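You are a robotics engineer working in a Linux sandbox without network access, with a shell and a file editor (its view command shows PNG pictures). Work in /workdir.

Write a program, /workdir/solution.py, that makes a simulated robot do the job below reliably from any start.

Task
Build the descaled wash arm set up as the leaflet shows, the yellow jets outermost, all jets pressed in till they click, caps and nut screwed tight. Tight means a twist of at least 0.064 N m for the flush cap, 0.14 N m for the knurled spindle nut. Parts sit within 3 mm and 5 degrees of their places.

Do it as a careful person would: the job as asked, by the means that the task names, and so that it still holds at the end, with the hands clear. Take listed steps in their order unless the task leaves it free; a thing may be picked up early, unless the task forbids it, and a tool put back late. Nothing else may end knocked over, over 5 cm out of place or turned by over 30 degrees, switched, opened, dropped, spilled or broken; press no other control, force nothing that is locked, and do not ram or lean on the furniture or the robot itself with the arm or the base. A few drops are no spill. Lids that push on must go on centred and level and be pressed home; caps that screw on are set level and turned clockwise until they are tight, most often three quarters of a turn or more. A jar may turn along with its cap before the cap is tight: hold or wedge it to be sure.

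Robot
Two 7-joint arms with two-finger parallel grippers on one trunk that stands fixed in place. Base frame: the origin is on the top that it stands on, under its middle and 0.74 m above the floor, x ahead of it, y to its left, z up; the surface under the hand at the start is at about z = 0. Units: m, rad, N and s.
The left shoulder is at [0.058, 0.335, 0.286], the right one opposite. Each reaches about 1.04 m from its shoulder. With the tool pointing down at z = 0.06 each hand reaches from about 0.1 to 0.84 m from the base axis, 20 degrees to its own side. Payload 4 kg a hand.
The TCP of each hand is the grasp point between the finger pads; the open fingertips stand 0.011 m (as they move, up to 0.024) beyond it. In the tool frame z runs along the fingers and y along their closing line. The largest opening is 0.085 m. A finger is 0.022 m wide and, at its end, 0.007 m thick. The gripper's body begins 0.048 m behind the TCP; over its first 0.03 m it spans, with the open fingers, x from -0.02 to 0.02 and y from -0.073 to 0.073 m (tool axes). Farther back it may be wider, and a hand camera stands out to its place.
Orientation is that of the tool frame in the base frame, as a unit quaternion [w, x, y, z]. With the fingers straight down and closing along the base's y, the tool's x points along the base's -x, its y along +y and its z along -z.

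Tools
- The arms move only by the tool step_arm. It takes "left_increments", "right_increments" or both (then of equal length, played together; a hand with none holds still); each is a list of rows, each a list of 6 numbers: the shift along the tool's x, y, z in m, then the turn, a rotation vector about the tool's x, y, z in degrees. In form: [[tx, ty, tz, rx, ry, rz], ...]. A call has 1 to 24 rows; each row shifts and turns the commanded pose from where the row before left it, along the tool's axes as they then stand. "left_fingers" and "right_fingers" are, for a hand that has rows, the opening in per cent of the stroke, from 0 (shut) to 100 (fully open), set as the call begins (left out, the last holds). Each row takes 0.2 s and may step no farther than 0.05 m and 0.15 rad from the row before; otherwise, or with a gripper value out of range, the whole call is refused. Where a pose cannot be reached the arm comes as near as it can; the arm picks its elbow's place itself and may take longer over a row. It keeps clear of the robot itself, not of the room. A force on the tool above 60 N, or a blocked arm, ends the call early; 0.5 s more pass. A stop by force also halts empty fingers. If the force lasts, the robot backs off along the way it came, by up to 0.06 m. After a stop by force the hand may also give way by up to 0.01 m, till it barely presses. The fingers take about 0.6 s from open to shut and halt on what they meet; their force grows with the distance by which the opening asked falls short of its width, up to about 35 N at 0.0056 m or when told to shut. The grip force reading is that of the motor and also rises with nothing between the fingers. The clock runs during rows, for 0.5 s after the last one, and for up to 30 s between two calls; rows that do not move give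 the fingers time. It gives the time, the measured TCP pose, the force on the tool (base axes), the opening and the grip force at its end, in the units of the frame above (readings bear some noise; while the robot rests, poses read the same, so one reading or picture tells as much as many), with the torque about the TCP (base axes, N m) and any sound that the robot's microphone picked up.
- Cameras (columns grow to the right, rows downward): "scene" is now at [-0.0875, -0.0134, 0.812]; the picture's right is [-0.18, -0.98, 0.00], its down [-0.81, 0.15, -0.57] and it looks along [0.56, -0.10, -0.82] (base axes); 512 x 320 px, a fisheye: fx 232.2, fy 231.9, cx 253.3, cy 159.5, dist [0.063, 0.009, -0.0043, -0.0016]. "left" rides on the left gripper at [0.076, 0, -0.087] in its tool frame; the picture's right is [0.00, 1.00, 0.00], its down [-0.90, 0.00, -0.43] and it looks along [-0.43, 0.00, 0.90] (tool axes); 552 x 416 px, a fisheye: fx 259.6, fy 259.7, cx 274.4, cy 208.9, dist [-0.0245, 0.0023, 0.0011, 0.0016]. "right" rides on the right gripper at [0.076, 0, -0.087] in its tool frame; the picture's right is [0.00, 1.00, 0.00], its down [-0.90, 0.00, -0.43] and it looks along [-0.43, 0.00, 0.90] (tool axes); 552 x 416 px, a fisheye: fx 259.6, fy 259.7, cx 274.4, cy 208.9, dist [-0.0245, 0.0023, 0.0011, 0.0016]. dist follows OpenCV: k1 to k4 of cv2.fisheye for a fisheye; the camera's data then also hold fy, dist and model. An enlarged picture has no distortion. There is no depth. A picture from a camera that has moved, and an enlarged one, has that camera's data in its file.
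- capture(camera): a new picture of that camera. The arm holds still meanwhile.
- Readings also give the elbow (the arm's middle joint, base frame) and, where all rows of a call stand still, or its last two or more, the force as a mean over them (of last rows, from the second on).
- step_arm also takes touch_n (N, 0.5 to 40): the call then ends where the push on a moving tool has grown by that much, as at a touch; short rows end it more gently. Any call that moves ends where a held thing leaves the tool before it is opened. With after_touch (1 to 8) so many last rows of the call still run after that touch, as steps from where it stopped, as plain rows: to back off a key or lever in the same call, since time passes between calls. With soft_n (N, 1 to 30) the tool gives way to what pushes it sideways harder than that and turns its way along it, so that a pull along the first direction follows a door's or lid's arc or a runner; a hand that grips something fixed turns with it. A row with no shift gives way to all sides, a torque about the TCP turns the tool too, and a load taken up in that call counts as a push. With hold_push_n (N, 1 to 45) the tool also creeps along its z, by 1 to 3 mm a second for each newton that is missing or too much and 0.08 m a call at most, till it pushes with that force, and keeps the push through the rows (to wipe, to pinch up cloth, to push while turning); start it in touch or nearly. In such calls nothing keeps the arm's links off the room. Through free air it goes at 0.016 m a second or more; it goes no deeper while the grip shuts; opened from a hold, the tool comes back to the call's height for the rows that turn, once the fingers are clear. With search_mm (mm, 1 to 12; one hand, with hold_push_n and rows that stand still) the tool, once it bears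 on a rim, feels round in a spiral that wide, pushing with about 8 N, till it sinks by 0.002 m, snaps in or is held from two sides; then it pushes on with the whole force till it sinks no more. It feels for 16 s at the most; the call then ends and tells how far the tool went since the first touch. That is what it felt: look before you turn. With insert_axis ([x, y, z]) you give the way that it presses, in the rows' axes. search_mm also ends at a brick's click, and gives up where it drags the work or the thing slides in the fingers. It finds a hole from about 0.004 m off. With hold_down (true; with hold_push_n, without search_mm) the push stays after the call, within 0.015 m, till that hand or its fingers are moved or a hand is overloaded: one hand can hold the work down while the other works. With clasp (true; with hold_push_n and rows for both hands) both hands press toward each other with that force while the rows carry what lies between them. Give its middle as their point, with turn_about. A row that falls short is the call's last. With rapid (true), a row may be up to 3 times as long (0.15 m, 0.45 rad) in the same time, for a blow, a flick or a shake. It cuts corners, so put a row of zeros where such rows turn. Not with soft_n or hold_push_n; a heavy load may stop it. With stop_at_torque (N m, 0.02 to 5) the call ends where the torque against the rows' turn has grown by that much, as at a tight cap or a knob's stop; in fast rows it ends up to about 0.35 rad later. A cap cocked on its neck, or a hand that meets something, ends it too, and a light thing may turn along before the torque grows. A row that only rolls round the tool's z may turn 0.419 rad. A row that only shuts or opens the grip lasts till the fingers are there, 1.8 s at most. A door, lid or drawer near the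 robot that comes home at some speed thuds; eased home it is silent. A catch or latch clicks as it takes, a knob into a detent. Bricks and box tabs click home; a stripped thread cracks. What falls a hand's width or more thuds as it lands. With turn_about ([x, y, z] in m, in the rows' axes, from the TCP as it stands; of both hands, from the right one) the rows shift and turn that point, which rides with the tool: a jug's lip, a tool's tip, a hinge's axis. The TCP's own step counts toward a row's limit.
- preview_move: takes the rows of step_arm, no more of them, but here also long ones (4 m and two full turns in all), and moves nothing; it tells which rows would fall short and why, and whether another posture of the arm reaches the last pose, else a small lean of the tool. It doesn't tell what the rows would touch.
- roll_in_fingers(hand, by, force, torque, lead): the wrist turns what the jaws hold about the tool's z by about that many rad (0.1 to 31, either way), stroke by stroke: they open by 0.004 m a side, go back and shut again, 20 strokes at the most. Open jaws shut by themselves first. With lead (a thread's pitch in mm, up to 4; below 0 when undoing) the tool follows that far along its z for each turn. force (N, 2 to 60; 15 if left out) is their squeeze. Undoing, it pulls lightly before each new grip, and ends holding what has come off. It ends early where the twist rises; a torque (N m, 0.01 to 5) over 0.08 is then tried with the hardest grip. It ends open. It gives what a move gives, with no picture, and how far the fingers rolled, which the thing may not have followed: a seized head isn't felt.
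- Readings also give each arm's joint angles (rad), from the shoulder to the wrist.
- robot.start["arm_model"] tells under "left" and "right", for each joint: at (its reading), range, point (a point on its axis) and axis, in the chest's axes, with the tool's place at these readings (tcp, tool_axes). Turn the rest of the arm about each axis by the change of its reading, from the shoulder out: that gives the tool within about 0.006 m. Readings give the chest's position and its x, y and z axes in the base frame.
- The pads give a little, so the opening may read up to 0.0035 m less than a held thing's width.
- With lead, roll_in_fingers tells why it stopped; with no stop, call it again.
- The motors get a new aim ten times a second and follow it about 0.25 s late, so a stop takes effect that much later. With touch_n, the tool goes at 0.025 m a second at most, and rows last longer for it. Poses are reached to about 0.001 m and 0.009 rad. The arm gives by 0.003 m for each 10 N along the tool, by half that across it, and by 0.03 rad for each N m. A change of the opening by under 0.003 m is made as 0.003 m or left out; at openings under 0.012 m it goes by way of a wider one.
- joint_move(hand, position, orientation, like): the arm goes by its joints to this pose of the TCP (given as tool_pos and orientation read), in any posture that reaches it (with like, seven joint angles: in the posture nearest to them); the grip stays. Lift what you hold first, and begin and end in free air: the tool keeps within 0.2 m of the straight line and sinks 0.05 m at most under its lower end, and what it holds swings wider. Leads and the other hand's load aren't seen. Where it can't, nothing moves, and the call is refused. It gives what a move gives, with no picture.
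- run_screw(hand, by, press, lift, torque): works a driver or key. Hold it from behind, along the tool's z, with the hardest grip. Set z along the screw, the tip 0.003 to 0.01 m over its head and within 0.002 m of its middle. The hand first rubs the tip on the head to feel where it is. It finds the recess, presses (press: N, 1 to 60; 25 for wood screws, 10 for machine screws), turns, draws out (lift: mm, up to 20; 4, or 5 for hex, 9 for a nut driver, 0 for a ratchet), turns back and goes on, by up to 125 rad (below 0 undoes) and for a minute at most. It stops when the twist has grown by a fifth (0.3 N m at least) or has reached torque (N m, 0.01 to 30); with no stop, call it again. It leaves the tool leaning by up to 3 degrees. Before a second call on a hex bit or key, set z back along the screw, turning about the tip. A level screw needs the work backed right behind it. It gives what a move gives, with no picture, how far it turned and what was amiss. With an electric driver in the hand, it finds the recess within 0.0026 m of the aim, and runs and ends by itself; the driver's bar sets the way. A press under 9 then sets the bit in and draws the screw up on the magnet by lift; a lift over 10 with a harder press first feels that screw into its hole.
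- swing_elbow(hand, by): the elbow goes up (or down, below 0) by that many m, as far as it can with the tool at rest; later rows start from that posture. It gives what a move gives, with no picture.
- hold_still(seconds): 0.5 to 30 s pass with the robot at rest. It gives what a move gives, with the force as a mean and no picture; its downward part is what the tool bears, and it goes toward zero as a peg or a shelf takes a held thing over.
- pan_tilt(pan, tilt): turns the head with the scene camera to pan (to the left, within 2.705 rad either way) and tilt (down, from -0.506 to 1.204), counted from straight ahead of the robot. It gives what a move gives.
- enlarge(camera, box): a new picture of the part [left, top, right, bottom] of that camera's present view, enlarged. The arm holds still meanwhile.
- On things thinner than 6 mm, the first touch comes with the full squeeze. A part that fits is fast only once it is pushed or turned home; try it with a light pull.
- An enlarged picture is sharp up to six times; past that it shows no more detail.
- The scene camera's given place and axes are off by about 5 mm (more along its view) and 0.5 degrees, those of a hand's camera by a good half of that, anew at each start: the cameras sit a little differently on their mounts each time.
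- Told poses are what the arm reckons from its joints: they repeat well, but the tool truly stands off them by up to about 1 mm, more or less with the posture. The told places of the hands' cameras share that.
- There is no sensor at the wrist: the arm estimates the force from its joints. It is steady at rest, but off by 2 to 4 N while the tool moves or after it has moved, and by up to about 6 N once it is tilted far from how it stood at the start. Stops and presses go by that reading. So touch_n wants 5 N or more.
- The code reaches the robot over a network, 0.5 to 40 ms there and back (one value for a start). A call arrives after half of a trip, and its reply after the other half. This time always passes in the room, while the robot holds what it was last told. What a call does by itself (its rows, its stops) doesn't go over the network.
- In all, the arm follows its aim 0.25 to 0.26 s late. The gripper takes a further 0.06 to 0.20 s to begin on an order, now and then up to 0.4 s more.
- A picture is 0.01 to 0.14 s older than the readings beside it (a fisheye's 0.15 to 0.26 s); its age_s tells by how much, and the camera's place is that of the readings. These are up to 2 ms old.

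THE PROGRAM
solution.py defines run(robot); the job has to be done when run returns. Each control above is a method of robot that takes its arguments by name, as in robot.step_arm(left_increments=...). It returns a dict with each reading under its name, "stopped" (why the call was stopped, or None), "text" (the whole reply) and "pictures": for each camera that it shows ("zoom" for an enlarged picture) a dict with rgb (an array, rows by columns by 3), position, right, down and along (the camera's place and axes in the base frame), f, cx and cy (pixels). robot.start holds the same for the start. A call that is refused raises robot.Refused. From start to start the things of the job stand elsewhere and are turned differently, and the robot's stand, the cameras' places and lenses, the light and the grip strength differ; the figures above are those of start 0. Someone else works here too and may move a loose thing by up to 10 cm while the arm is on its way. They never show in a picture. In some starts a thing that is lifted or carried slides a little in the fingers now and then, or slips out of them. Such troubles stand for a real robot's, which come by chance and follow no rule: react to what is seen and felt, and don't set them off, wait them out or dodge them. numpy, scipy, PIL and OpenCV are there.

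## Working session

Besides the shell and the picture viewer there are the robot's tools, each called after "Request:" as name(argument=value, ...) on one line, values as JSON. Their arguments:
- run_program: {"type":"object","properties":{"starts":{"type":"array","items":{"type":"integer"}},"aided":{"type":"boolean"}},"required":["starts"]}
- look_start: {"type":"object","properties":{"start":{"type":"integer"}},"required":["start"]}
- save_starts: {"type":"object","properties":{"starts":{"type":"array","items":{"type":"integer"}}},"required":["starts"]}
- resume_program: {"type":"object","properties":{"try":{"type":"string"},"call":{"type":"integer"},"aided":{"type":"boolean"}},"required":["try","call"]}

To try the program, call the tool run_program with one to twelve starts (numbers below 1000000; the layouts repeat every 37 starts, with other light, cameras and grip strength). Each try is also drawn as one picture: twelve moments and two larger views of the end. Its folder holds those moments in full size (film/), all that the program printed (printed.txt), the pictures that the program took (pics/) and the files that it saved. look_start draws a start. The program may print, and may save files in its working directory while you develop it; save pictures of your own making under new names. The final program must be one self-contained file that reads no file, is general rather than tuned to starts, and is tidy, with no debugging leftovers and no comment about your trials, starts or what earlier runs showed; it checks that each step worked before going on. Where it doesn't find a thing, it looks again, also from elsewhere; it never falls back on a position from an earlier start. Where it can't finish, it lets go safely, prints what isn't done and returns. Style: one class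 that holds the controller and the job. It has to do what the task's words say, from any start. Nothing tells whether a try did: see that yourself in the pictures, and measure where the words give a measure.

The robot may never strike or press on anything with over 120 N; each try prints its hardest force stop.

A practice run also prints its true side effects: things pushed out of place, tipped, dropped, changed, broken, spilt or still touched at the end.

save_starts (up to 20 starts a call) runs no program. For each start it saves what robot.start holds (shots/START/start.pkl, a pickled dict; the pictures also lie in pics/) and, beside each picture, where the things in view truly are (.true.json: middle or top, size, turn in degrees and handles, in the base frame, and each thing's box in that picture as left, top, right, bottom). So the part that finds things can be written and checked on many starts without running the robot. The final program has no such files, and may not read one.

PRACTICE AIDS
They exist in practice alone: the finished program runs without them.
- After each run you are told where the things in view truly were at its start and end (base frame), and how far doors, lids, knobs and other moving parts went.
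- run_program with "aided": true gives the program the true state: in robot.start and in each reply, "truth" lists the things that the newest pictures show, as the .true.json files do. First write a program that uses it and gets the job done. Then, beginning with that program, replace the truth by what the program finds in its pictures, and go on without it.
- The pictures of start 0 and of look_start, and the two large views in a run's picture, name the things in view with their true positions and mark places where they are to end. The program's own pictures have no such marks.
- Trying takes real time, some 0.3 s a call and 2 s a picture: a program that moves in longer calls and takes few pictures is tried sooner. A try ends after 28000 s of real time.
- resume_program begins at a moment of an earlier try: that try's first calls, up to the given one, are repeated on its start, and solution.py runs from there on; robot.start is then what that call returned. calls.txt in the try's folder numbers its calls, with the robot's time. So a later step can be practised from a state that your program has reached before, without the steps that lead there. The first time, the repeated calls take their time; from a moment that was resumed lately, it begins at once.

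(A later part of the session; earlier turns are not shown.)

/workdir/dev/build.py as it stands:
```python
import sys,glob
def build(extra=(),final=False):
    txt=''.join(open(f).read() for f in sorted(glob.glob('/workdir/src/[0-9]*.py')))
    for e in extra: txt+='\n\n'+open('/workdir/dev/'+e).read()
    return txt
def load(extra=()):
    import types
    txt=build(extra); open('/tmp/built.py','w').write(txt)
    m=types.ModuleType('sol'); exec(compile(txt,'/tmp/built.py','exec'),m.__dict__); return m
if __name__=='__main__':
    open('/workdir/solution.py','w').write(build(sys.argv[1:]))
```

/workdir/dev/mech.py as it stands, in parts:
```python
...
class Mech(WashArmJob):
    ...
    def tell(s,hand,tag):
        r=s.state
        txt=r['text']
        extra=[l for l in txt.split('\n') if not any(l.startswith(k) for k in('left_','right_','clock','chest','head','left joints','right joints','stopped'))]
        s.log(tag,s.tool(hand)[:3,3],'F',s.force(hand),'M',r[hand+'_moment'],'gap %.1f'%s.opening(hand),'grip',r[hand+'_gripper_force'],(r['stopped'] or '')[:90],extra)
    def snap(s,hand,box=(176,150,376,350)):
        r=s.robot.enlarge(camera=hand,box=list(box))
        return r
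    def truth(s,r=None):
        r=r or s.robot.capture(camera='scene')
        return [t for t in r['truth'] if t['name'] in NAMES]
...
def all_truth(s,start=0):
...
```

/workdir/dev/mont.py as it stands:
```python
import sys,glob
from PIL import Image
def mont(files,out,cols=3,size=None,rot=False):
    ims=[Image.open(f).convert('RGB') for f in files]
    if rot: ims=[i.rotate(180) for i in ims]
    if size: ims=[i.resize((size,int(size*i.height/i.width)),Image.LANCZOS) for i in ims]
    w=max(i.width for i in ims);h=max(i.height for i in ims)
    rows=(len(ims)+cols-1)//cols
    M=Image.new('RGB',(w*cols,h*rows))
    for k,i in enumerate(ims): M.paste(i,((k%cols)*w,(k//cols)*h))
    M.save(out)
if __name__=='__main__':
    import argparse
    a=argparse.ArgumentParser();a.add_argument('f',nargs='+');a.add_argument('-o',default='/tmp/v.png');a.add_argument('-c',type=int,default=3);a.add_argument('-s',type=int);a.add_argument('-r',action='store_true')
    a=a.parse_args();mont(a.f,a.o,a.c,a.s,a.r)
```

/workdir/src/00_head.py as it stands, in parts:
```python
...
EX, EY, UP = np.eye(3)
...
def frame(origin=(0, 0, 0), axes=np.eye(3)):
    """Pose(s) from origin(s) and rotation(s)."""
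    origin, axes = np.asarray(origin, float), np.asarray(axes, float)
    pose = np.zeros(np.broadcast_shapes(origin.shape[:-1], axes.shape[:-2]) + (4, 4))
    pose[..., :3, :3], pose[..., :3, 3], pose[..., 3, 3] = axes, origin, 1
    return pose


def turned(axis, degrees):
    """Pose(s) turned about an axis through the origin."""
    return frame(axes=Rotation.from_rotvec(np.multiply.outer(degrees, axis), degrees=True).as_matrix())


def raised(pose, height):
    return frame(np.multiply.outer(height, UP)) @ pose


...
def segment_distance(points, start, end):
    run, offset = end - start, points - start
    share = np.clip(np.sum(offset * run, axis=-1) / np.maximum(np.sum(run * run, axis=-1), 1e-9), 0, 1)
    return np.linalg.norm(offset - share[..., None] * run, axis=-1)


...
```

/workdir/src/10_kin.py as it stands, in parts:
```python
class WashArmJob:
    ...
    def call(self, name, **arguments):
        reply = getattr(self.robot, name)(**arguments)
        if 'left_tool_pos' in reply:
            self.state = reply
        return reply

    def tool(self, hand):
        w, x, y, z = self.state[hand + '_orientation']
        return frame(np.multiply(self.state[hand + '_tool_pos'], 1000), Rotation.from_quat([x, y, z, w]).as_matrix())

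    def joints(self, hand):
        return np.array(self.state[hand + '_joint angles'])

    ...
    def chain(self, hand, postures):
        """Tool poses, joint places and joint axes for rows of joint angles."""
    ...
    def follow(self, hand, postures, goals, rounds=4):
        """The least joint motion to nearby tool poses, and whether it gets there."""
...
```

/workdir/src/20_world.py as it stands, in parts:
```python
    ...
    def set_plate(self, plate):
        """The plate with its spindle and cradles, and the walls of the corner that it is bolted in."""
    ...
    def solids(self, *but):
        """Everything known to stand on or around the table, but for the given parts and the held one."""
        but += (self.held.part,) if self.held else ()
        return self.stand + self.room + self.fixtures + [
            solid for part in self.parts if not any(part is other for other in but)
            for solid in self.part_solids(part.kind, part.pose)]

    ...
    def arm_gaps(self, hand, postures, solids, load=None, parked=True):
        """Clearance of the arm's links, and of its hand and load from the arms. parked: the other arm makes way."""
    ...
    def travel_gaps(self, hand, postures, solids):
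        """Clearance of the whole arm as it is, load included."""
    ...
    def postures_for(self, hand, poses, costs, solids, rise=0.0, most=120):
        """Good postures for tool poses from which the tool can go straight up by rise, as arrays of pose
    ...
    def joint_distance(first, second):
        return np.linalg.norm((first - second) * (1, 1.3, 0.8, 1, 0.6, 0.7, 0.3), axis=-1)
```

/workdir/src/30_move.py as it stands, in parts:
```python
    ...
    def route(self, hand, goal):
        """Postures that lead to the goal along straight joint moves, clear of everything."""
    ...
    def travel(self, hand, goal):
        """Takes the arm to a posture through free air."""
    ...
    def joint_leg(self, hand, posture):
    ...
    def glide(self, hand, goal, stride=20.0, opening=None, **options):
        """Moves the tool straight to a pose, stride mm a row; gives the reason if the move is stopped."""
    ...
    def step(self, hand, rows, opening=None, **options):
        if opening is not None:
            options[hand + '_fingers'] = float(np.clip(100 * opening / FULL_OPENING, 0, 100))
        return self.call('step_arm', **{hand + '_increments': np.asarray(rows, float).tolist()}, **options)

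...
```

```bash
cd /workdir && cut -c1-300 runs/016_start0/printed.txt | head -50; tail -3 runs/016_start0/calls.txt; python3 dev/mont.py runs/016_start0/pics/*zoom*.png -c 4 -s 450
```

```text
[{'name': 'blue arm rest', 'centre': [0.405, -0.031, 0.007], 'size': [0.22, 0.13, 0.014], 'yaw': -93.0, 'tilt': 0, 'foot_top_z': [0.0, 0.014]}, {'name': 'blue jet board', 'centre': [0.345, -0.32, 0.01], 'size': [0.125, 0.25, 0.019], 'yaw': -90.0, 'tilt': 0, 'foot_top_z': [0.0, 0.019]}, {'name': 'blu
[183] over [ 272.1 -165.    98.1] F [-1.7 -0.1  2.5] M [-0.45, -0.54, -0.17] gap 18.8 grip 34.9  []
[{'name': 'drive jet', 'centre': [0.258, -0.152, 0.084], 'size': [0.019, 0.019, 0.026], 'yaw': -45.0, 'tilt': 0, 'foot_top_z': [0.071, 0.097]}]
[184] push [ 272.3 -164.9   97.2] F [-2.6  0.1  2.8] M [-0.46, -0.63, -0.24] gap 18.8 grip 35.4  []
[184] push [ 272.  -164.8   96.4] F [-2.4  0.   2.5] M [-0.41, -0.59, -0.19] gap 18.8 grip 35.1  []
[185] push [ 272.4 -164.7   94.9] F [-1.3 -0.4  2. ] M [-0.37, -0.48, -0.14] gap 18.8 grip 34.6  []
[186] push [ 272.3 -164.9   94.1] F [-1.8  0.1  2.6] M [-0.46, -0.59, -0.12] gap 18.8 grip 34.8  []
[186] push [ 272.7 -164.9   93.3] F [-1.1  0.1  4.1] M [-0.47, -0.61, -0.15] gap 18.8 grip 34.8  []
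[187] push [ 273.  -164.7   92.3] F [-1.1  1.   3.1] M [-0.51, -0.65, -0.17] gap 18.8 grip 34.1  []
[188] push [ 272.8 -164.6   91.2] F [-1.8  0.7  2.8] M [-0.57, -0.63, -0.18] gap 18.8 grip 34.7  []
[188] push [ 273.1 -164.7   90.1] F [-2.1  1.1  2.5] M [-0.58, -0.61, -0.15] gap 18.8 grip 34.7  []
[189] push [ 272.9 -164.7   89.1] F [-2.2  0.7  2.7] M [-0.55, -0.67, -0.17] gap 18.8 grip 35.3  []
[190] push [ 272.8 -164.7   88. ] F [-1.9  1.   2.9] M [-0.58, -0.74, -0.13] gap 18.8 grip 34.6  []
[191] push [ 272.8 -164.7   87.9] F [-1.9  1.   5.4] M [-0.54, -0.68, -0.14] gap 18.8 grip 34.5  []
[191] push [ 272.8 -164.7   87.8] F [-1.7  0.5  8.3] M [-0.52, -0.68, -0.17] gap 18.8 grip 34.2  []
[192] push [ 272.7 -164.8   87.8] F [-0.9  1.8 11.7] M [-0.42, -0.68, -0.19] gap 18.8 grip 34.2  []
[193] push [ 272.8 -164.7   87.8] F [-1.2 -0.1 14.1] M [-0.43, -0.68, -0.17] gap 18.8 grip 34.5  []
[193] rest [0.08 0.28 1.15]
[195] open [ 272.8 -164.8   87.9] F [-2.   1.3  2.8] M [-0.58, -0.72, -0.1] gap 35.6 grip 0.1  []
[196] placed truth {'name': 'drive jet', 'centre': [0.259, -0.151, 0.073], 'size': [0.019, 0.019, 0.026], 'yaw': -45.0, 'tilt': 0, 'foot_top_z': [0.06, 0.086]} want [ 259.8 -151.4   59. ]
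[197] up [ 271.5 -164.7  142.7] F [-2.1  0.9  0.1] M [-0.16, -0.34, -0.4] gap 35.6 grip 0.1  []
[197] press plan 95 0.02717164309682099 [-0. -0. -1.] [ 259.8  -151.4   109.53]
[205] near [ 259.2 -151.2  121.8] F [-0.7  0.8  3.1] M [-0.13, -0.02, 0.01] gap 0.0 grip 25.0  []
[206] push [ 259.  -151.1  119.8] F [-1.8  0.6  2.4] M [-0.11, -0.18, -0.02] gap 0.0 grip 25.0  []
[207] push [ 258.8 -151.   117.6] F [-1.   1.3  1.8] M [-0.14, -0.11, -0.01] gap 0.0 grip 25.3  []
[207] push [ 259.3 -151.1  116.3] F [-0.6  1.2  1. ] M [-0.13, -0.03, -0.05] gap 0.0 grip 25.2  []
[208] push [ 259.2 -151.   114. ] F [-0.2  1.1  1.7] M [-0.18, -0.01, -0.07] gap 0.0 grip 24.9  []
[209] push [ 259.3 -151.   111.9] F [-1.1  0.8  0.3] M [-0.16, -0.08, -0.08] gap 0.0 grip 25.2  []
[209] push [ 259.  -150.7  110.2] F [-0.1  0.8  1.8] M [-0.14, 0.03, 0.0] gap 0.0 grip 25.1  []
[210] push [ 259.2 -150.6  110.1] F [-0.4  0.2  6.8] M [-0.18, 0.02, -0.01] gap 0.0 grip 25.0  []
[211] push [ 259.4 -150.3  109.9] F [-1.3 -0.3 13. ] M [-0.22, 0.05, -0.01] gap 0.0 grip 25.6  []
[212] push [ 259.2 -150.5  109.2] F [-2.4 -0.6 16.8] M [-0.03, 0.03, 0.0] gap 0.0 grip 25.3  ['heard: snap']
[212] push [ 259.2 -150.4  109.1] F [-3.2 -2.6 23.5] M [-0.1, -0.01, -0.02] gap 0.0 grip 25.0  []
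[213] push [ 259.2 -150.4  109.1] F [-3.6 -3.4 29.8] M [-0.13, 0.07, -0.03] gap 0.0 grip 24.9  []
[214] push [ 259.2 -150.4  109. ] F [-4.7 -2.9 35.7] M [-0.07, 0.03, -0.02] gap 0.0 grip 24.8  []
[214] push [ 259.2 -150.4  109. ] F [-5.2 -3.7 42. ] M [-0.1, 0.07, -0.02] gap 0.0 grip 24.8  []
[215] push [ 259.2 -150.4  108.9] F [-6.1 -4.6 49.3] M [-0.13, 0.07, -0.03] gap 0.0 grip 24.9  []
[216] up [ 260.1 -152.6  149.7] F [-0.2  0.4 -0.9] M [-0.1, -0.07, -0.23] gap 0.0 grip 24.7  []
[{'name': 'drive jet', 'centre': [0.259, -0.151, 0.072], 'size': [0.019, 0.019, 0.026], 'yaw': -45.0, 'tilt': 0, 'foot_top_z': [0.059, 0.085]}]
[216] PLAN cap 383 1.409298171540399 ('right', (0, 0), array([-1.21,  0.6 , -1.1 ,  2.3 ,  0.84,  0.73, -0.5 ]), array([-0.47,  0.46, -1.37,  2.34,  0.65,  0.81, -0.57]))
[224] above [ 318.6 -442.5   39. ] F [-1.2 -0.4  0.8] M [0.14, -0.29, 0.05] gap 44.6 grip 0.2  []
[226] down [ 317.3 -443.    26.9] F [-0.4  0.4  0.8] M [0.03, -0.12, -0.01] gap 44.6 grip 0.0  []
[227] shut [ 317.1 -443.    27.8] F [-0.4  0.4  1.3] M [0.05, -0.16, -0.08] gap 27.7 grip 34.8  []
[230] lifted [ 318.2 -442.8   96.9] F [ 0.3  0.2 -2.6] M [0.06, -0.16, -0.18] gap 27.7 grip 34.6  []
[230] held truth {'name': 'flush cap', 'centre': [0.316, -0.443, 0.078], 'size': [0.028, 0.028, 0.018], 'yaw': 101.0, 'tilt': 0, 'foot_top_z': [0.069, 0.087]} expected [ 316.1 -442.8   69.1] [-0. -0.  1.] true [ 316. -443.   69.]
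[235] over [ 261.3 -195.8   98.6] F [-2.4  0.2  0.5] M [-0.03, -0.4, 0.08] gap 27.7 grip 35.2  []
[236] push [ 261.4 -195.5   97.1] F [-2.7 -0.5  1.1] M [0.09, -0.44, 0.12] gap 27.7 grip 34.8  []
[236] push [ 261.1 -195.5   96. ] F [-2.3 -0.8  1. ] M [0.12, -0.38, 0.14] gap 27.7 grip 35.0  []
[237] push [ 261.2 -195.5   95. ] F [-0.9 -1.1  1.5] M [0.21, -0.25, 0.14] gap 27.7 grip 35.2  []
[238] push [ 260.9 -195.3   93.9] F [-1.3 -0.3  2.5] M [0.11, -0.32, 0.13] gap 27.7 grip 34.7  []
189 239.2 s step_arm
190 239.9 s step_arm
191 239.9 s enlarge
```

View /tmp/v.png

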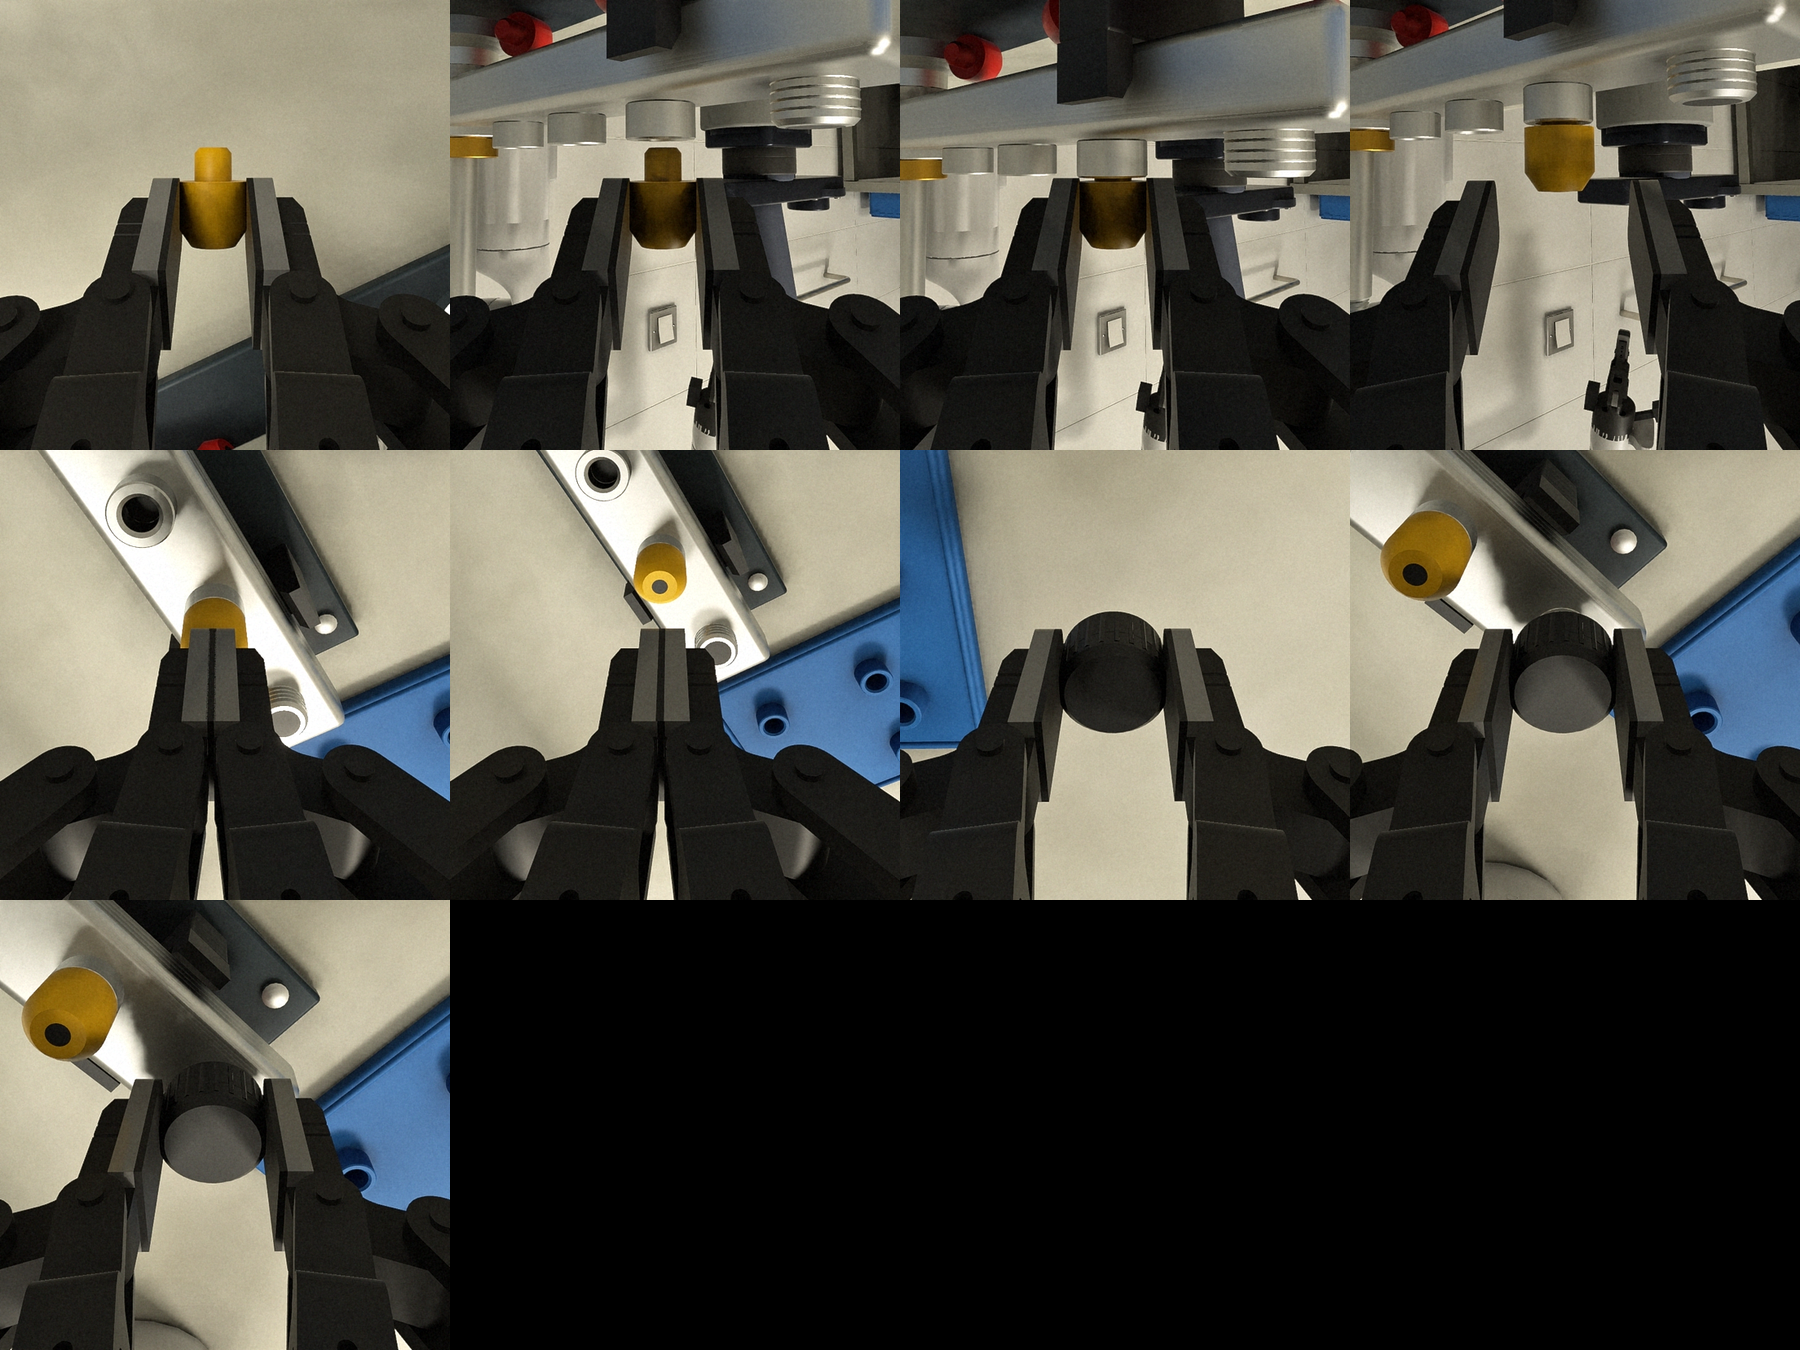

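```bash
cd /workdir && grep -o "blue hub board[^}]*}\|'leaflet'[^}]*}" runs/016_start0/printed.txt; cat > dev/m3.py <<'E'
def run(robot):
    s=Mech(robot); h='right'
    def tr(): print([t for t in s.truth(s.snap(h)) if 'cap' in t['name'] and t['centre'][2]>0.03])
    for by,tq in ((1.0,0.1),(2.0,0.1),(3.0,0.1),(6,0.1),(6,0.1),(3,0.1)):
        r=s.call('roll_in_fingers',hand=h,by=by,force=20,torque=tq,lead=2.0); s.tell(h,'rolled'); print(s.joints(h),[k for k in r if k not in robot.start]); tr()
    print(r['text'])
E
python3 dev/build.py mech.py m3.py
```

```text
blue hub board', 'centre': [0.345, 0.28, 0.012], 'size': [0.125, 0.25, 0.024], 'yaw': -90.0, 'tilt': 0, 'foot_top_z': [0.0, 0.024]}
'leaflet', 'centre': [0.626, -0.105, 0.133], 'size': [0.42, 0.193, 0.265], 'yaw': -96.0, 'tilt': 0, 'foot_top_z': [0.0, 0.265]}
```

Request:
resume_program(try="016_start0", call=191, aided=true)

```text
start 0: the program ran to its end; ended at 330 s after 12 calls; force stops 0; side effects: none; picture: runs/017_start0/film.png
truly, at the start (base frame, m): wide wash arm middle [0.373, -0.03, 0.029], turned -93.0 degrees; thin rinse arm middle [0.443, -0.034, 0.026], turned -93.0 degrees; thrust washer middle [0.531, 0.34, 0.004], turned -180.0 degrees; thrust washer middle [0.171, 0.4, 0.004], turned 118.0 degrees; hub bush middle [0.406, 0.424, 0.014], turned 34.0 degrees; hub bush middle [0.238, 0.294, 0.022], turned 85.0 degrees; hub spacer middle [0.567, 0.177, 0.012], turned 72.0 degrees; drive jet middle [0.163, -0.09, 0.01], turned -24.0 degrees; wash jet middle [0.259, -0.137, 0.02], turned 116.0 degrees; wash jet middle [0.453, -0.434, 0.01], turned 115.0 degrees; wash jet middle [0.254, -0.205, 0.02], turned -86.0 degrees; wash jet middle [0.251, -0.057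, 0.02], turned 156.0 degrees; drive jet middle [0.39, -0.314, 0.018], turned -131.0 degrees; flush cap middle [0.403, -0.429, 0.009], turned 18.0 degrees; flush cap middle [0.315, -0.443, 0.009], turned 100.0 degrees; knurled spindle nut middle [0.1, 0.07, 0.011], turned 51.0 degrees
truly, at the end (base frame, m): wide wash arm middle [0.26, -0.019, 0.053], turned -90.0 degrees; thin rinse arm middle [0.443, -0.034, 0.026], turned -93.0 degrees; thrust washer middle [0.171, 0.4, 0.004], turned 118.0 degrees; hub bush middle [0.26, -0.019, 0.058], turned 79.0 degrees; hub bush middle [0.238, 0.294, 0.022], turned 85.0 degrees; hub spacer middle [0.567, 0.177, 0.012], turned 72.0 degrees; drive jet middle [0.26, -0.151, 0.072], turned -45.0 degrees; wash jet middle [0.259, -0.137, 0.02], turned 116.0 degrees; wash jet middle [0.453, -0.434, 0.01], turned 115.0 degrees; wash jet middle [0.254, -0.205, 0.02], turned -86.0 degrees; wash jet middle [0.251, -0.057, 0.02], turned 156.0 degrees; drive jet middle [0.39, -0.314, 0.018], turned -131.0 degrees; flush cap middle [0.403, -0.429, 0.009], turned 18.0 degrees; flush cap middle [0.26, -0.197, 0.067], turned 136.0 degrees; knurled spindle nut middle [0.1, 0.07, 0.011], turned 51.0 degrees; blue jet board middle [0.345, -0.32, 0.01], turned -90.0 degrees
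strokes: 3']
[ 1.59  0.8   1.58  2.49 -1.03  0.99 -2.38] ['left_mean force', 'right_mean force', 'fingers rolled', 'strokes']
[{'name': 'flush cap', 'centre': [0.259, -0.198, 0.07], 'size': [0.028, 0.028, 0.018], 'yaw': 164.0, 'tilt': 0, 'foot_top_z': [0.061, 0.079]}]
[305] rolled [ 259.5 -197.2   86. ] F [-0.9 -1.   0.4] M [0.13, -0.18, 0.05] gap 41.6 grip 0.0  ['fingers rolled: 6.004', 'strokes: 3']
[ 1.56  0.71  1.48  2.5  -1.01  0.88 -2.16] ['left_mean force', 'right_mean force', 'fingers rolled', 'strokes']
[{'name': 'flush cap', 'centre': [0.259, -0.197, 0.068], 'size': [0.028, 0.028, 0.018], 'yaw': -179.0, 'tilt': 0, 'foot_top_z': [0.059, 0.077]}]
[319] rolled [ 259.7 -197.1   85.5] F [-0.9  0.9 -0.3] M [-0.18, -0.21, 0.04] gap 41.6 grip 0.2 the twist at the wrist rose to the torque asked for ['fingers rolled: 0.559', 'strokes: 2']
[ 1.53  0.64  1.39  2.49 -0.97  0.8  -1.88] ['left_mean force', 'right_mean force', 'fingers rolled', 'strokes']
[{'name': 'flush cap', 'centre': [0.259, -0.197, 0.067], 'size': [0.028, 0.028, 0.018], 'yaw': 140.0, 'tilt': 0, 'foot_top_z': [0.058, 0.076]}]
[330] rolled [ 260.  -197.2   85.4] F [ 0.1  0.4 -0.7] M [-0.09, -0.01, 0.12] gap 41.6 grip 0.0 the twist at the wrist rose to the torque asked for ['fingers rolled: 0.035', 'strokes: 2']
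[ 1.53  0.64  1.4   2.49 -0.98  0.81 -1.94] ['left_mean force', 'right_mean force', 'fingers rolled', 'strokes']
[{'name': 'flush cap', 'centre': [0.26, -0.197, 0.067], 'size': [0.028, 0.028, 0.018], 'yaw': 136.0, 'tilt': 0, 'foot_top_z': [0.058, 0.076]}]
clock: 330.2
left_tool_pos: [-0.3477, 0.3265, 0.3963]
left_orientation: [-0.044, -0.461, 0.881, -0.09]
left_ft_force: [0.5, 0.0, -1.1]
left_mean force: [0.43, -0.02, -1.07]
left_moment: [-0.14, -0.15, -0.08]
left_finger_gap: 0.0155
left_gripper_force: 0.1
left_joint angles: [0.649, -0.314, -2.32, 1.299, -0.03, 1.602, -0.82]
left_elbow: [-0.038, 0.424, 0.6841]
right_tool_pos: [0.26, -0.1972, 0.0854]
right_orientation: [-0.002, -0.284, 0.959, 0.005]
right_ft_force: [0.1, 0.4, -0.7]
right_mean force: [0.14, 0.36, -0.48]
right_moment: [-0.09, -0.01, 0.12]
right_finger_gap: 0.0416
right_gripper_force: 0.0
right_joint angles: [1.529, 0.644, 1.396, 2.492, -0.977, 0.806, -1.936]
right_elbow: [0.0809, -0.0731, 0.6191]
chest position: [0.0, -0.0001, 0.2858]
chest axes: [[1.0, 0.0, 0.0], [0.0, 1.0, 0.0], [0.0, 0.0, 1.0]]
head pan, tilt: [-0.183, 0.967]
fingers rolled: 0.035
strokes: 2
stopped: the twist at the wrist rose to the torque asked for
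```

```bash
cd /workdir && cut -c1-600 runs/017_start0/printed.txt | head -20
```

```text
[246] rolled [ 261.8 -197.4   88.9] F [-1.7 -1.1 -0.1] M [0.1, -0.23, 0.17] gap 41.6 grip 0.0  ['fingers rolled: 0.995', 'strokes: 1']
[ 0.16  0.34 -0.53  2.44  0.43  0.43 -1.27] ['left_mean force', 'right_mean force', 'fingers rolled', 'strokes']
[{'name': 'flush cap', 'centre': [0.26, -0.197, 0.071], 'size': [0.028, 0.028, 0.018], 'yaw': 89.0, 'tilt': 0, 'foot_top_z': [0.062, 0.08]}]
[254] rolled [ 259.9 -198.4   88.4] F [-0.7 -0.3  1.6] M [0.03, -0.26, 0.01] gap 41.6 grip 0.1  ['fingers rolled: 2.007', 'strokes: 2']
[ 0.81  0.29  0.28  2.48 -0.21  0.39 -2.57] ['left_mean force', 'right_mean force', 'fingers rolled', 'strokes']
[{'name': 'flush cap', 'centre': [0.26, -0.197, 0.07], 'size': [0.028, 0.028, 0.018], 'yaw': -26.0, 'tilt': 0, 'foot_top_z': [0.061, 0.079]}]
[273] rolled [ 260.8 -197.    87.9] F [-0.3  1.  -0.1] M [-0.14, -0.2, -0.16] gap 41.6 grip 0.1  ['fingers rolled: 3.002', 'strokes: 3']
[ 1.59  0.8   1.58  2.49 -1.03  0.99 -2.38] ['left_mean force', 'right_mean force', 'fingers rolled', 'strokes']
[{'name': 'flush cap', 'centre': [0.259, -0.198, 0.07], 'size': [0.028, 0.028, 0.018], 'yaw': 164.0, 'tilt': 0, 'foot_top_z': [0.061, 0.079]}]
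[305] rolled [ 259.5 -197.2   86. ] F [-0.9 -1.   0.4] M [0.13, -0.18, 0.05] gap 41.6 grip 0.0  ['fingers rolled: 6.004', 'strokes: 3']
[ 1.56  0.71  1.48  2.5  -1.01  0.88 -2.16] ['left_mean force', 'right_mean force', 'fingers rolled', 'strokes']
[{'name': 'flush cap', 'centre': [0.259, -0.197, 0.068], 'size': [0.028, 0.028, 0.018], 'yaw': -179.0, 'tilt': 0, 'foot_top_z': [0.059, 0.077]}]
[319] rolled [ 259.7 -197.1   85.5] F [-0.9  0.9 -0.3] M [-0.18, -0.21, 0.04] gap 41.6 grip 0.2 the twist at the wrist rose to the torque asked for ['fingers rolled: 0.559', 'strokes: 2']
[ 1.53  0.64  1.39  2.49 -0.97  0.8  -1.88] ['left_mean force', 'right_mean force', 'fingers rolled', 'strokes']
[{'name': 'flush cap', 'centre': [0.259, -0.197, 0.067], 'size': [0.028, 0.028, 0.018], 'yaw': 140.0, 'tilt': 0, 'foot_top_z': [0.058, 0.076]}]
[330] rolled [ 260.  -197.2   85.4] F [ 0.1  0.4 -0.7] M [-0.09, -0.01, 0.12] gap 41.6 grip 0.0 the twist at the wrist rose to the torque asked for ['fingers rolled: 0.035', 'strokes: 2']
[ 1.53  0.64  1.4   2.49 -0.98  0.81 -1.94] ['left_mean force', 'right_mean force', 'fingers rolled', 'strokes']
[{'name': 'flush cap', 'centre': [0.26, -0.197, 0.067], 'size': [0.028, 0.028, 0.018], 'yaw': 136.0, 'tilt': 0, 'foot_top_z': [0.058, 0.076]}]
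clock: 330.2
left_tool_pos: [-0.3477, 0.3265, 0.3963]
```

```bash
cd /workdir && cat > dev/m3.py <<'E'
def run(robot):
    s=Mech(robot); h='right'; all_truth(s); P=s.plate; s.parked='left'
    def tr(): print([(t['yaw'],t['foot_top_z']) for t in s.truth(s.snap(h)) if 'cap' in t['name'] and t['centre'][2]>0.03])
    for tq in (0.1,0.13,0.16,0.2,0.25,0.35):
        r=s.call('roll_in_fingers',hand=h,by=1.0,force=20,torque=tq,lead=2.0); s.tell(h,'rolled %.2f'%tq); tr()
    s.glide(h,raised(s.tool(h),60))
    pose=s.tool(h)
    for want in ([-0.47,0.46,-1.37,2.34,0.65,0.81,0],[0.5,0.3,0,2.45,0,0.4,0]):
        i,q,c=s.postures_for(h,pose@turned(UP,np.arange(0,360,30)),np.zeros(12),s.solids())
        q=q[np.argmin(s.joint_distance(q,np.array(want)))]; s.travel(h,q); print('at',s.joints(h))
        for rep in range(2):
          for sg in (1,-1):
            q=s.joints(h)[None]; T=s.tool(h)
            for k in range(5):
                T=T@turned(UP,sg*20); q=s.follow(h,q,T)[0]
            s.step(h,[[0,0,0,0,0,sg*20]]*5); print('got',s.joints(h),'minnorm',q[0],s.tool(h)[:3,3])
E
python3 dev/build.py mech.py m3.py; tail -2 runs/017_start0/calls.txt
```

```text
202 330.2 s roll_in_fingers
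203 330.2 s enlarge
```

Request:
resume_program(try="017_start0", call=203, aided=true)

```text
start 0: the program crashed; ended at 401 s after 16 calls; force stops 0; side effects: none; picture: runs/018_start0/film.png
truly, at the start (base frame, m): wide wash arm middle [0.373, -0.03, 0.029], turned -93.0 degrees; thin rinse arm middle [0.443, -0.034, 0.026], turned -93.0 degrees; thrust washer middle [0.531, 0.34, 0.004], turned -180.0 degrees; thrust washer middle [0.171, 0.4, 0.004], turned 118.0 degrees; hub bush middle [0.406, 0.424, 0.014], turned 34.0 degrees; hub bush middle [0.238, 0.294, 0.022], turned 85.0 degrees; hub spacer middle [0.567, 0.177, 0.012], turned 72.0 degrees; drive jet middle [0.163, -0.09, 0.01], turned -24.0 degrees; wash jet middle [0.259, -0.137, 0.02], turned 116.0 degrees; wash jet middle [0.453, -0.434, 0.01], turned 115.0 degrees; wash jet middle [0.254, -0.205, 0.02], turned -86.0 degrees; wash jet middle [0.251, -0.057, 0.02], turned 156.0 degrees; drive jet middle [0.39, -0.314, 0.018], turned -131.0 degrees; flush cap middle [0.403, -0.429, 0.009], turned 18.0 degrees; flush cap middle [0.315, -0.443, 0.009], turned 100.0 degrees; knurled spindle nut middle [0.1, 0.07, 0.011], turned 51.0 degrees
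truly, at the end (base frame, m): wide wash arm middle [0.26, -0.019, 0.053], turned -90.0 degrees; thin rinse arm middle [0.443, -0.034, 0.026], turned -93.0 degrees; thrust washer middle [0.171, 0.4, 0.004], turned 118.0 degrees; hub bush middle [0.26, -0.019, 0.058], turned 79.0 degrees; hub bush middle [0.238, 0.294, 0.022], turned 85.0 degrees; hub spacer middle [0.567, 0.177, 0.012], turned 72.0 degrees; drive jet middle [0.259, -0.151, 0.072], turned -45.0 degrees; wash jet middle [0.259, -0.137, 0.02], turned 116.0 degrees; wash jet middle [0.254, -0.205, 0.02], turned -86.0 degrees; wash jet middle [0.251, -0.057, 0.02], turned 156.0 degrees; flush cap middle [0.403, -0.429, 0.009], turned 18.0 degrees; flush cap middle [0.259, -0.197, 0.067], turned 137.0 degrees; knurled spindle nut middle [0.1, 0.07, 0.011], turned 51.0 degrees; blue jet board middle [0.345, -0.32, 0.01], turned -90.0 degrees; blue arm rest middle [0.405, -0.031, 0.007], turned -93.0 degrees; leaflet middle [0.626, -0.105, 0.133], turned -96.0 degrees
[342] rolled 0.10 [ 260.2 -197.    85.2] F [0.2 0.7 1. ] M [-0.2, -0.02, -0.06] gap 41.6 grip 0.1 the twist at the wrist rose to the torque asked for ['fingers rolled: 0.035', 'strokes: 2']
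[(136.0, [0.058, 0.076])]
[353] rolled 0.13 [ 260.4 -196.8   85.3] F [-1.6  1.3  0.7] M [-0.17, -0.4, -0.01] gap 41.6 grip 0.1 the twist at the wrist rose to the torque asked for ['fingers rolled: 0.035', 'strokes: 2']
[(137.0, [0.058, 0.076])]
[365] rolled 0.16 [ 260.2 -197.    85.3] F [-0.7 -1.5  1.1] M [0.13, -0.22, 0.03] gap 41.9 grip 0.1 the twist at the wrist rose to the torque asked for ['fingers rolled: 0.035', 'strokes: 2']
[(136.0, [0.058, 0.076])]
[376] rolled 0.20 [ 260.3 -197.    85.3] F [0.  0.7 0.2] M [-0.19, -0.02, -0.05] gap 41.6 grip 0.0 the twist at the wrist rose to the torque asked for ['fingers rolled: 0.017', 'strokes: 2']
[(136.0, [0.058, 0.076])]
[388] rolled 0.25 [ 260.8 -197.1   85.6] F [-1.5  2.   0. ] M [-0.22, -0.26, -0.05] gap 41.6 grip 0.1 the twist at the wrist rose to the torque asked for ['fingers rolled: 0.035', 'strokes: 2']
[(137.0, [0.058, 0.076])]
[400] rolled 0.35 [ 259.8 -197.    85.6] F [ 0.5 -0.1  0.4] M [-0.01, 0.03, 0.07] gap 41.9 grip 0.2 the twist at the wrist rose to the torque asked for ['fingers rolled: 0.14', 'strokes: 2']
[(137.0, [0.058, 0.076])]
[401] refused it found no way there; nothing moved
[401] refused it found no way there; nothing moved
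[401] refused it found no way there; nothing moved
Traceback (most recent call last):
  File "solution.py", line 789, in run
    q=q[np.argmin(s.joint_distance(q,np.array(want)))]; s.travel(h,q); print('at',s.joints(h))
                                                        ~~~~~~~~^^^^^
  File "solution.py", line 454, in travel
    raise Trouble(f'the {hand} arm finds no way')
<run_path>.Trouble: the right arm finds no way
```

```bash
cd /workdir && cat > dev/m3.py <<'E'
def run(robot):
    s=Mech(robot); h='right'; all_truth(s); P=s.plate; s.parked='left'
    pose=s.tool(h)
    for want in ([-0.47,0.46,-1.37,2.34,0.65,0.81,0],[0.5,0.3,0,2.45,0,0.4,0]):
        i,q,c=s.postures_for(h,pose@turned(UP,np.arange(0,360,30)),np.zeros(12),s.solids())
        q=q[np.argmin(s.joint_distance(q,np.array(want)))]
        path=s.route(h,q); print('from',s.joints(h),'path',path)
        for p in path:
          for rep in range(6):
            a=s.joints(h)
            tips=s.chain(h,np.linspace(a,p,15))[0][:,:3,3]; print('dev',segment_distance(tips, tips[0], tips[-1]).max(),'sink',tips[:,2].min()-tips[[0,-1],2].min())
            for share in (1,0.7,0.5,0.3,0.1):
                ok=s.joint_leg(h,a+share*(p-a)); print(share,ok,s.joints(h),a+share*(p-a))
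                if ok: break
            if share==1: break
        for rep in range(2):
          for sg in (1,-1):
            q=s.joints(h)[None]; T=s.tool(h)
            for k in range(5):
                T=T@turned(UP,sg*20); q=s.follow(h,q,T)[0]
            s.step(h,[[0,0,0,0,0,sg*20]]*5); print('got',s.joints(h),'minnorm',q[0],s.tool(h)[:3,3])
E
python3 dev/build.py mech.py m3.py; tail -2 runs/018_start0/calls.txt
```

```text
215 399.7 s enlarge
216 400.9 s step_arm
```

Request:
resume_program(try="018_start0", call=216)

```text
start 0: the program ran to its end; ended at 432 s after 37 calls; force stops 0; side effects: none; picture: runs/019_start0/film.png
truly, at the start (base frame, m): wide wash arm middle [0.373, -0.03, 0.029], turned -93.0 degrees; thin rinse arm middle [0.443, -0.034, 0.026], turned -93.0 degrees; thrust washer middle [0.531, 0.34, 0.004], turned -180.0 degrees; thrust washer middle [0.171, 0.4, 0.004], turned 118.0 degrees; hub bush middle [0.406, 0.424, 0.014], turned 34.0 degrees; hub bush middle [0.238, 0.294, 0.022], turned 85.0 degrees; hub spacer middle [0.567, 0.177, 0.012], turned 72.0 degrees; drive jet middle [0.163, -0.09, 0.01], turned -24.0 degrees; wash jet middle [0.259, -0.137, 0.02], turned 116.0 degrees; wash jet middle [0.453, -0.434, 0.01], turned 115.0 degrees; wash jet middle [0.254, -0.205, 0.02], turned -86.0 degrees; wash jet middle [0.251, -0.057, 0.02], turned 156.0 degrees; drive jet middle [0.39, -0.314, 0.018], turned -131.0 degrees; flush cap middle [0.403, -0.429, 0.009], turned 18.0 degrees; flush cap middle [0.315, -0.443, 0.009], turned 100.0 degrees; knurled spindle nut middle [0.1, 0.07, 0.011], turned 51.0 degrees
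truly, at the end (base frame, m): wide wash arm middle [0.26, -0.019, 0.053], turned -90.0 degrees; thin rinse arm middle [0.443, -0.034, 0.026], turned -93.0 degrees; thrust washer middle [0.171, 0.4, 0.004], turned 118.0 degrees; hub bush middle [0.26, -0.019, 0.058], turned 79.0 degrees; hub bush middle [0.238, 0.294, 0.022], turned 85.0 degrees; hub spacer middle [0.567, 0.177, 0.012], turned 72.0 degrees; drive jet middle [0.259, -0.151, 0.072], turned -45.0 degrees; wash jet middle [0.259, -0.137, 0.02], turned 116.0 degrees; wash jet middle [0.453, -0.434, 0.01], turned 115.0 degrees; wash jet middle [0.251, -0.057, 0.02], turned 156.0 degrees; drive jet middle [0.39, -0.314, 0.018], turned -131.0 degrees; flush cap middle [0.403, -0.429, 0.009], turned 18.0 degrees; flush cap middle [0.259, -0.197, 0.067], turned 137.0 degrees; knurled spindle nut middle [0.1, 0.07, 0.011], turned 51.0 degrees; blue jet board middle [0.345, -0.32, 0.01], turned -90.0 degrees; blue arm rest middle [0.405, -0.031, 0.007], turned -93.0 degrees
.39 -0.32  1.01 -1.75] [ 0.83  0.61  0.49  2.38 -0.2   0.99 -1.45]
[405] refused it found no way there; nothing moved
0.3 False [ 1.02  0.63  0.77  2.39 -0.32  1.01 -1.75] [ 0.91  0.62  0.6   2.38 -0.25  1.   -1.57]
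[405] refused it found no way there; nothing moved
0.1 False [ 1.02  0.63  0.77  2.39 -0.32  1.01 -1.75] [ 0.99  0.63  0.71  2.38 -0.3   1.   -1.69]
dev 1.2397370538460033 sink 0.0
[405] refused it found no way there; nothing moved
1 False [ 1.02  0.63  0.77  2.39 -0.32  1.01 -1.75] [ 0.63  0.59  0.22  2.38 -0.08  0.97 -1.15]
[405] refused it found no way there; nothing moved
0.7 False [ 1.02  0.63  0.77  2.39 -0.32  1.01 -1.75] [ 0.75  0.6   0.38  2.38 -0.15  0.98 -1.33]
[405] refused it found no way there; nothing moved
0.5 False [ 1.02  0.63  0.77  2.39 -0.32  1.01 -1.75] [ 0.83  0.61  0.49  2.38 -0.2   0.99 -1.45]
[405] refused it found no way there; nothing moved
0.3 False [ 1.02  0.63  0.77  2.39 -0.32  1.01 -1.75] [ 0.91  0.62  0.6   2.38 -0.25  1.   -1.57]
[405] refused it found no way there; nothing moved
0.1 False [ 1.02  0.63  0.77  2.39 -0.32  1.01 -1.75] [ 0.99  0.63  0.71  2.38 -0.3   1.   -1.69]
dev 18.303906808386476 sink -4.070579955804945
1 True [-0.5   0.44 -1.39  2.35  0.62  0.8   0.53] [-0.5   0.45 -1.4   2.35  0.64  0.82  0.51]
got [ 0.13  0.14 -0.5   2.36  0.12  0.66 -0.61] minnorm [-0.19  0.2  -0.87  2.36  0.25  0.67 -0.75] [ 259.6 -196.2  145.6]
got [-0.51  0.49 -1.44  2.35  0.68  0.84  0.46] minnorm [-0.15  0.19 -0.83  2.35  0.23  0.67  1.01] [ 259.6 -196.1  145.1]
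got [ 0.1   0.14 -0.53  2.36  0.12  0.65 -0.61] minnorm [-0.23  0.21 -0.93  2.35  0.27  0.67 -0.78] [ 259.7 -196.9  145.6]
got [-0.52  0.52 -1.47  2.35  0.71  0.86  0.42] minnorm [-0.18  0.19 -0.86  2.35  0.23  0.67  1.  ] [ 259.6 -196.8  145.7]
from [-0.52  0.52 -1.47  2.35  0.71  0.86  0.42] path [array([0.59, 0.11, 0.  , 2.38, 0.  , 0.65, 0.22])]
dev 45.33180046041267 sink -24.528740752560452
1 True [ 0.58  0.11 -0.01  2.37  0.    0.65  0.22] [0.59 0.11 0.   2.38 0.   0.65 0.22]
got [ 1.62  0.17  1.19  2.4  -0.26  0.68 -1.18] minnorm [ 0.77  0.11  0.2   2.38 -0.03  0.65 -1.48] [ 258.9 -196.8  145.6]
got [0.6  0.11 0.01 2.38 0.   0.65 0.23] minnorm [ 1.3   0.12  0.8   2.4  -0.14  0.66  0.41] [ 259.2 -196.4  145.5]
got [ 1.62  0.18  1.19  2.4  -0.27  0.68 -1.16] minnorm [ 0.78  0.11  0.21  2.38 -0.04  0.65 -1.47] [ 259.6 -196.6  145.2]
got [ 0.62  0.11  0.03  2.38 -0.    0.65  0.23] minnorm [ 1.3   0.12  0.8   2.4  -0.14  0.66  0.41] [ 259.3 -196.5  145.2]
```

```bash
cd /workdir && cut -c1-400 runs/019_start0/printed.txt | head -12
```

```text
from [ 1.76  0.72  1.83  2.4  -0.8   1.11 -2.8 ] path [array([ 0.63,  0.59,  0.22,  2.38, -0.08,  0.97, -1.15]), array([-0.5 ,  0.45, -1.4 ,  2.35,  0.64,  0.82,  0.51])]
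dev 16.9135768580542 sink -2.1642685902773593
[401] refused it found no way there; nothing moved
1 False [ 1.76  0.72  1.83  2.4  -0.8   1.11 -2.8 ] [ 0.63  0.59  0.22  2.38 -0.08  0.97 -1.15]
[401] refused it found no way there; nothing moved
0.7 False [ 1.76  0.72  1.83  2.4  -0.8   1.11 -2.8 ] [ 0.97  0.63  0.7   2.38 -0.29  1.01 -1.64]
0.5 True [ 1.19  0.65  1.01  2.39 -0.43  1.03 -1.99] [ 1.2   0.66  1.03  2.39 -0.44  1.04 -1.97]
dev 1.8593708892678267 sink 0.0
[404] refused it found no way there; nothing moved
1 False [ 1.19  0.65  1.01  2.39 -0.43  1.03 -1.99] [ 0.63  0.59  0.22  2.38 -0.08  0.97 -1.15]
[404] refused it found no way there; nothing moved
0.7 False [ 1.19  0.65  1.01  2.39 -0.43  1.03 -1.99] [ 0.8   0.61  0.46  2.38 -0.18  0.99 -1.4 ]
```

```bash
cd /workdir && cat > /tmp/t2.py <<'E'
import sys,pickle,time; sys.path.insert(0,'/workdir/dev')
import numpy as np, build
np.set_printoptions(precision=2,suppress=True,linewidth=200)
S=build.load(); globals().update(S.__dict__)
st=pickle.load(open('/workdir/shots/0/start.pkl','rb'))
J=WashArmJob(Record(start=st)); J.set_plate(frame((259.6,-19.8,0)))
J.state['left_joint angles']=[0.649, -0.314, -2.32, 1.299, -0.03, 1.602, -0.82]; J.state['right_finger_gap']=0.042
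q=np.array([[1.76,0.72,1.83,2.4,-0.8,1.11,-2.8],[ 1.19,0.65,1.01,2.39,-0.43,1.03,-1.99],[1.02,0.63,0.77,2.39,-0.32,1.01,-1.75],[0.99,0.63,0.71,2.38,-0.3,1.,-1.69],[0.63,0.59,0.22,2.38,-0.08,0.97,-1.15],[-0.5,0.45,-1.4,2.35,0.64,0.82,0.51]])
T,pl,_=J.chain('right',q); print(T[:,:3,3],T[:,:3,2]); print(J.travel_gaps('right',q,J.solids())); print(J.arm_gaps('right',q,J.solids()))
print(J.arms['right'].base,pl[3])
E
python3 /tmp/t2.py
```

```text
[[ 262.04 -195.39  146.14]
 [ 159.79 -271.55  103.36]
 [ 139.69 -285.32  105.08]
 [ 141.01 -284.77  102.75]
 [ 124.   -298.93  107.74]
 [ 259.06 -199.49  145.22]] [[ 0.01  0.01 -1.  ]
 [-0.5  -0.23 -0.84]
 [-0.57 -0.27 -0.77]
 [-0.58 -0.29 -0.77]
 [-0.63 -0.32 -0.71]
 [ 0.01 -0.01 -1.  ]]
[-60.51  20.57   3.17   2.22 -20.61  35.  ]
[-60.51  20.57   3.17   2.22 -20.61  60.  ]
[  60.  -330.1  157.5] [[  60.   -330.1   157.5 ]
 [  64.52 -333.07  285.8 ]
 [ 137.87 -232.93  455.79]
 [ 203.59 -123.82  623.33]
 [ 279.49 -170.41  434.76]
 [ 319.1  -196.67  340.05]
 [ 222.68 -244.24  211.61]]
```

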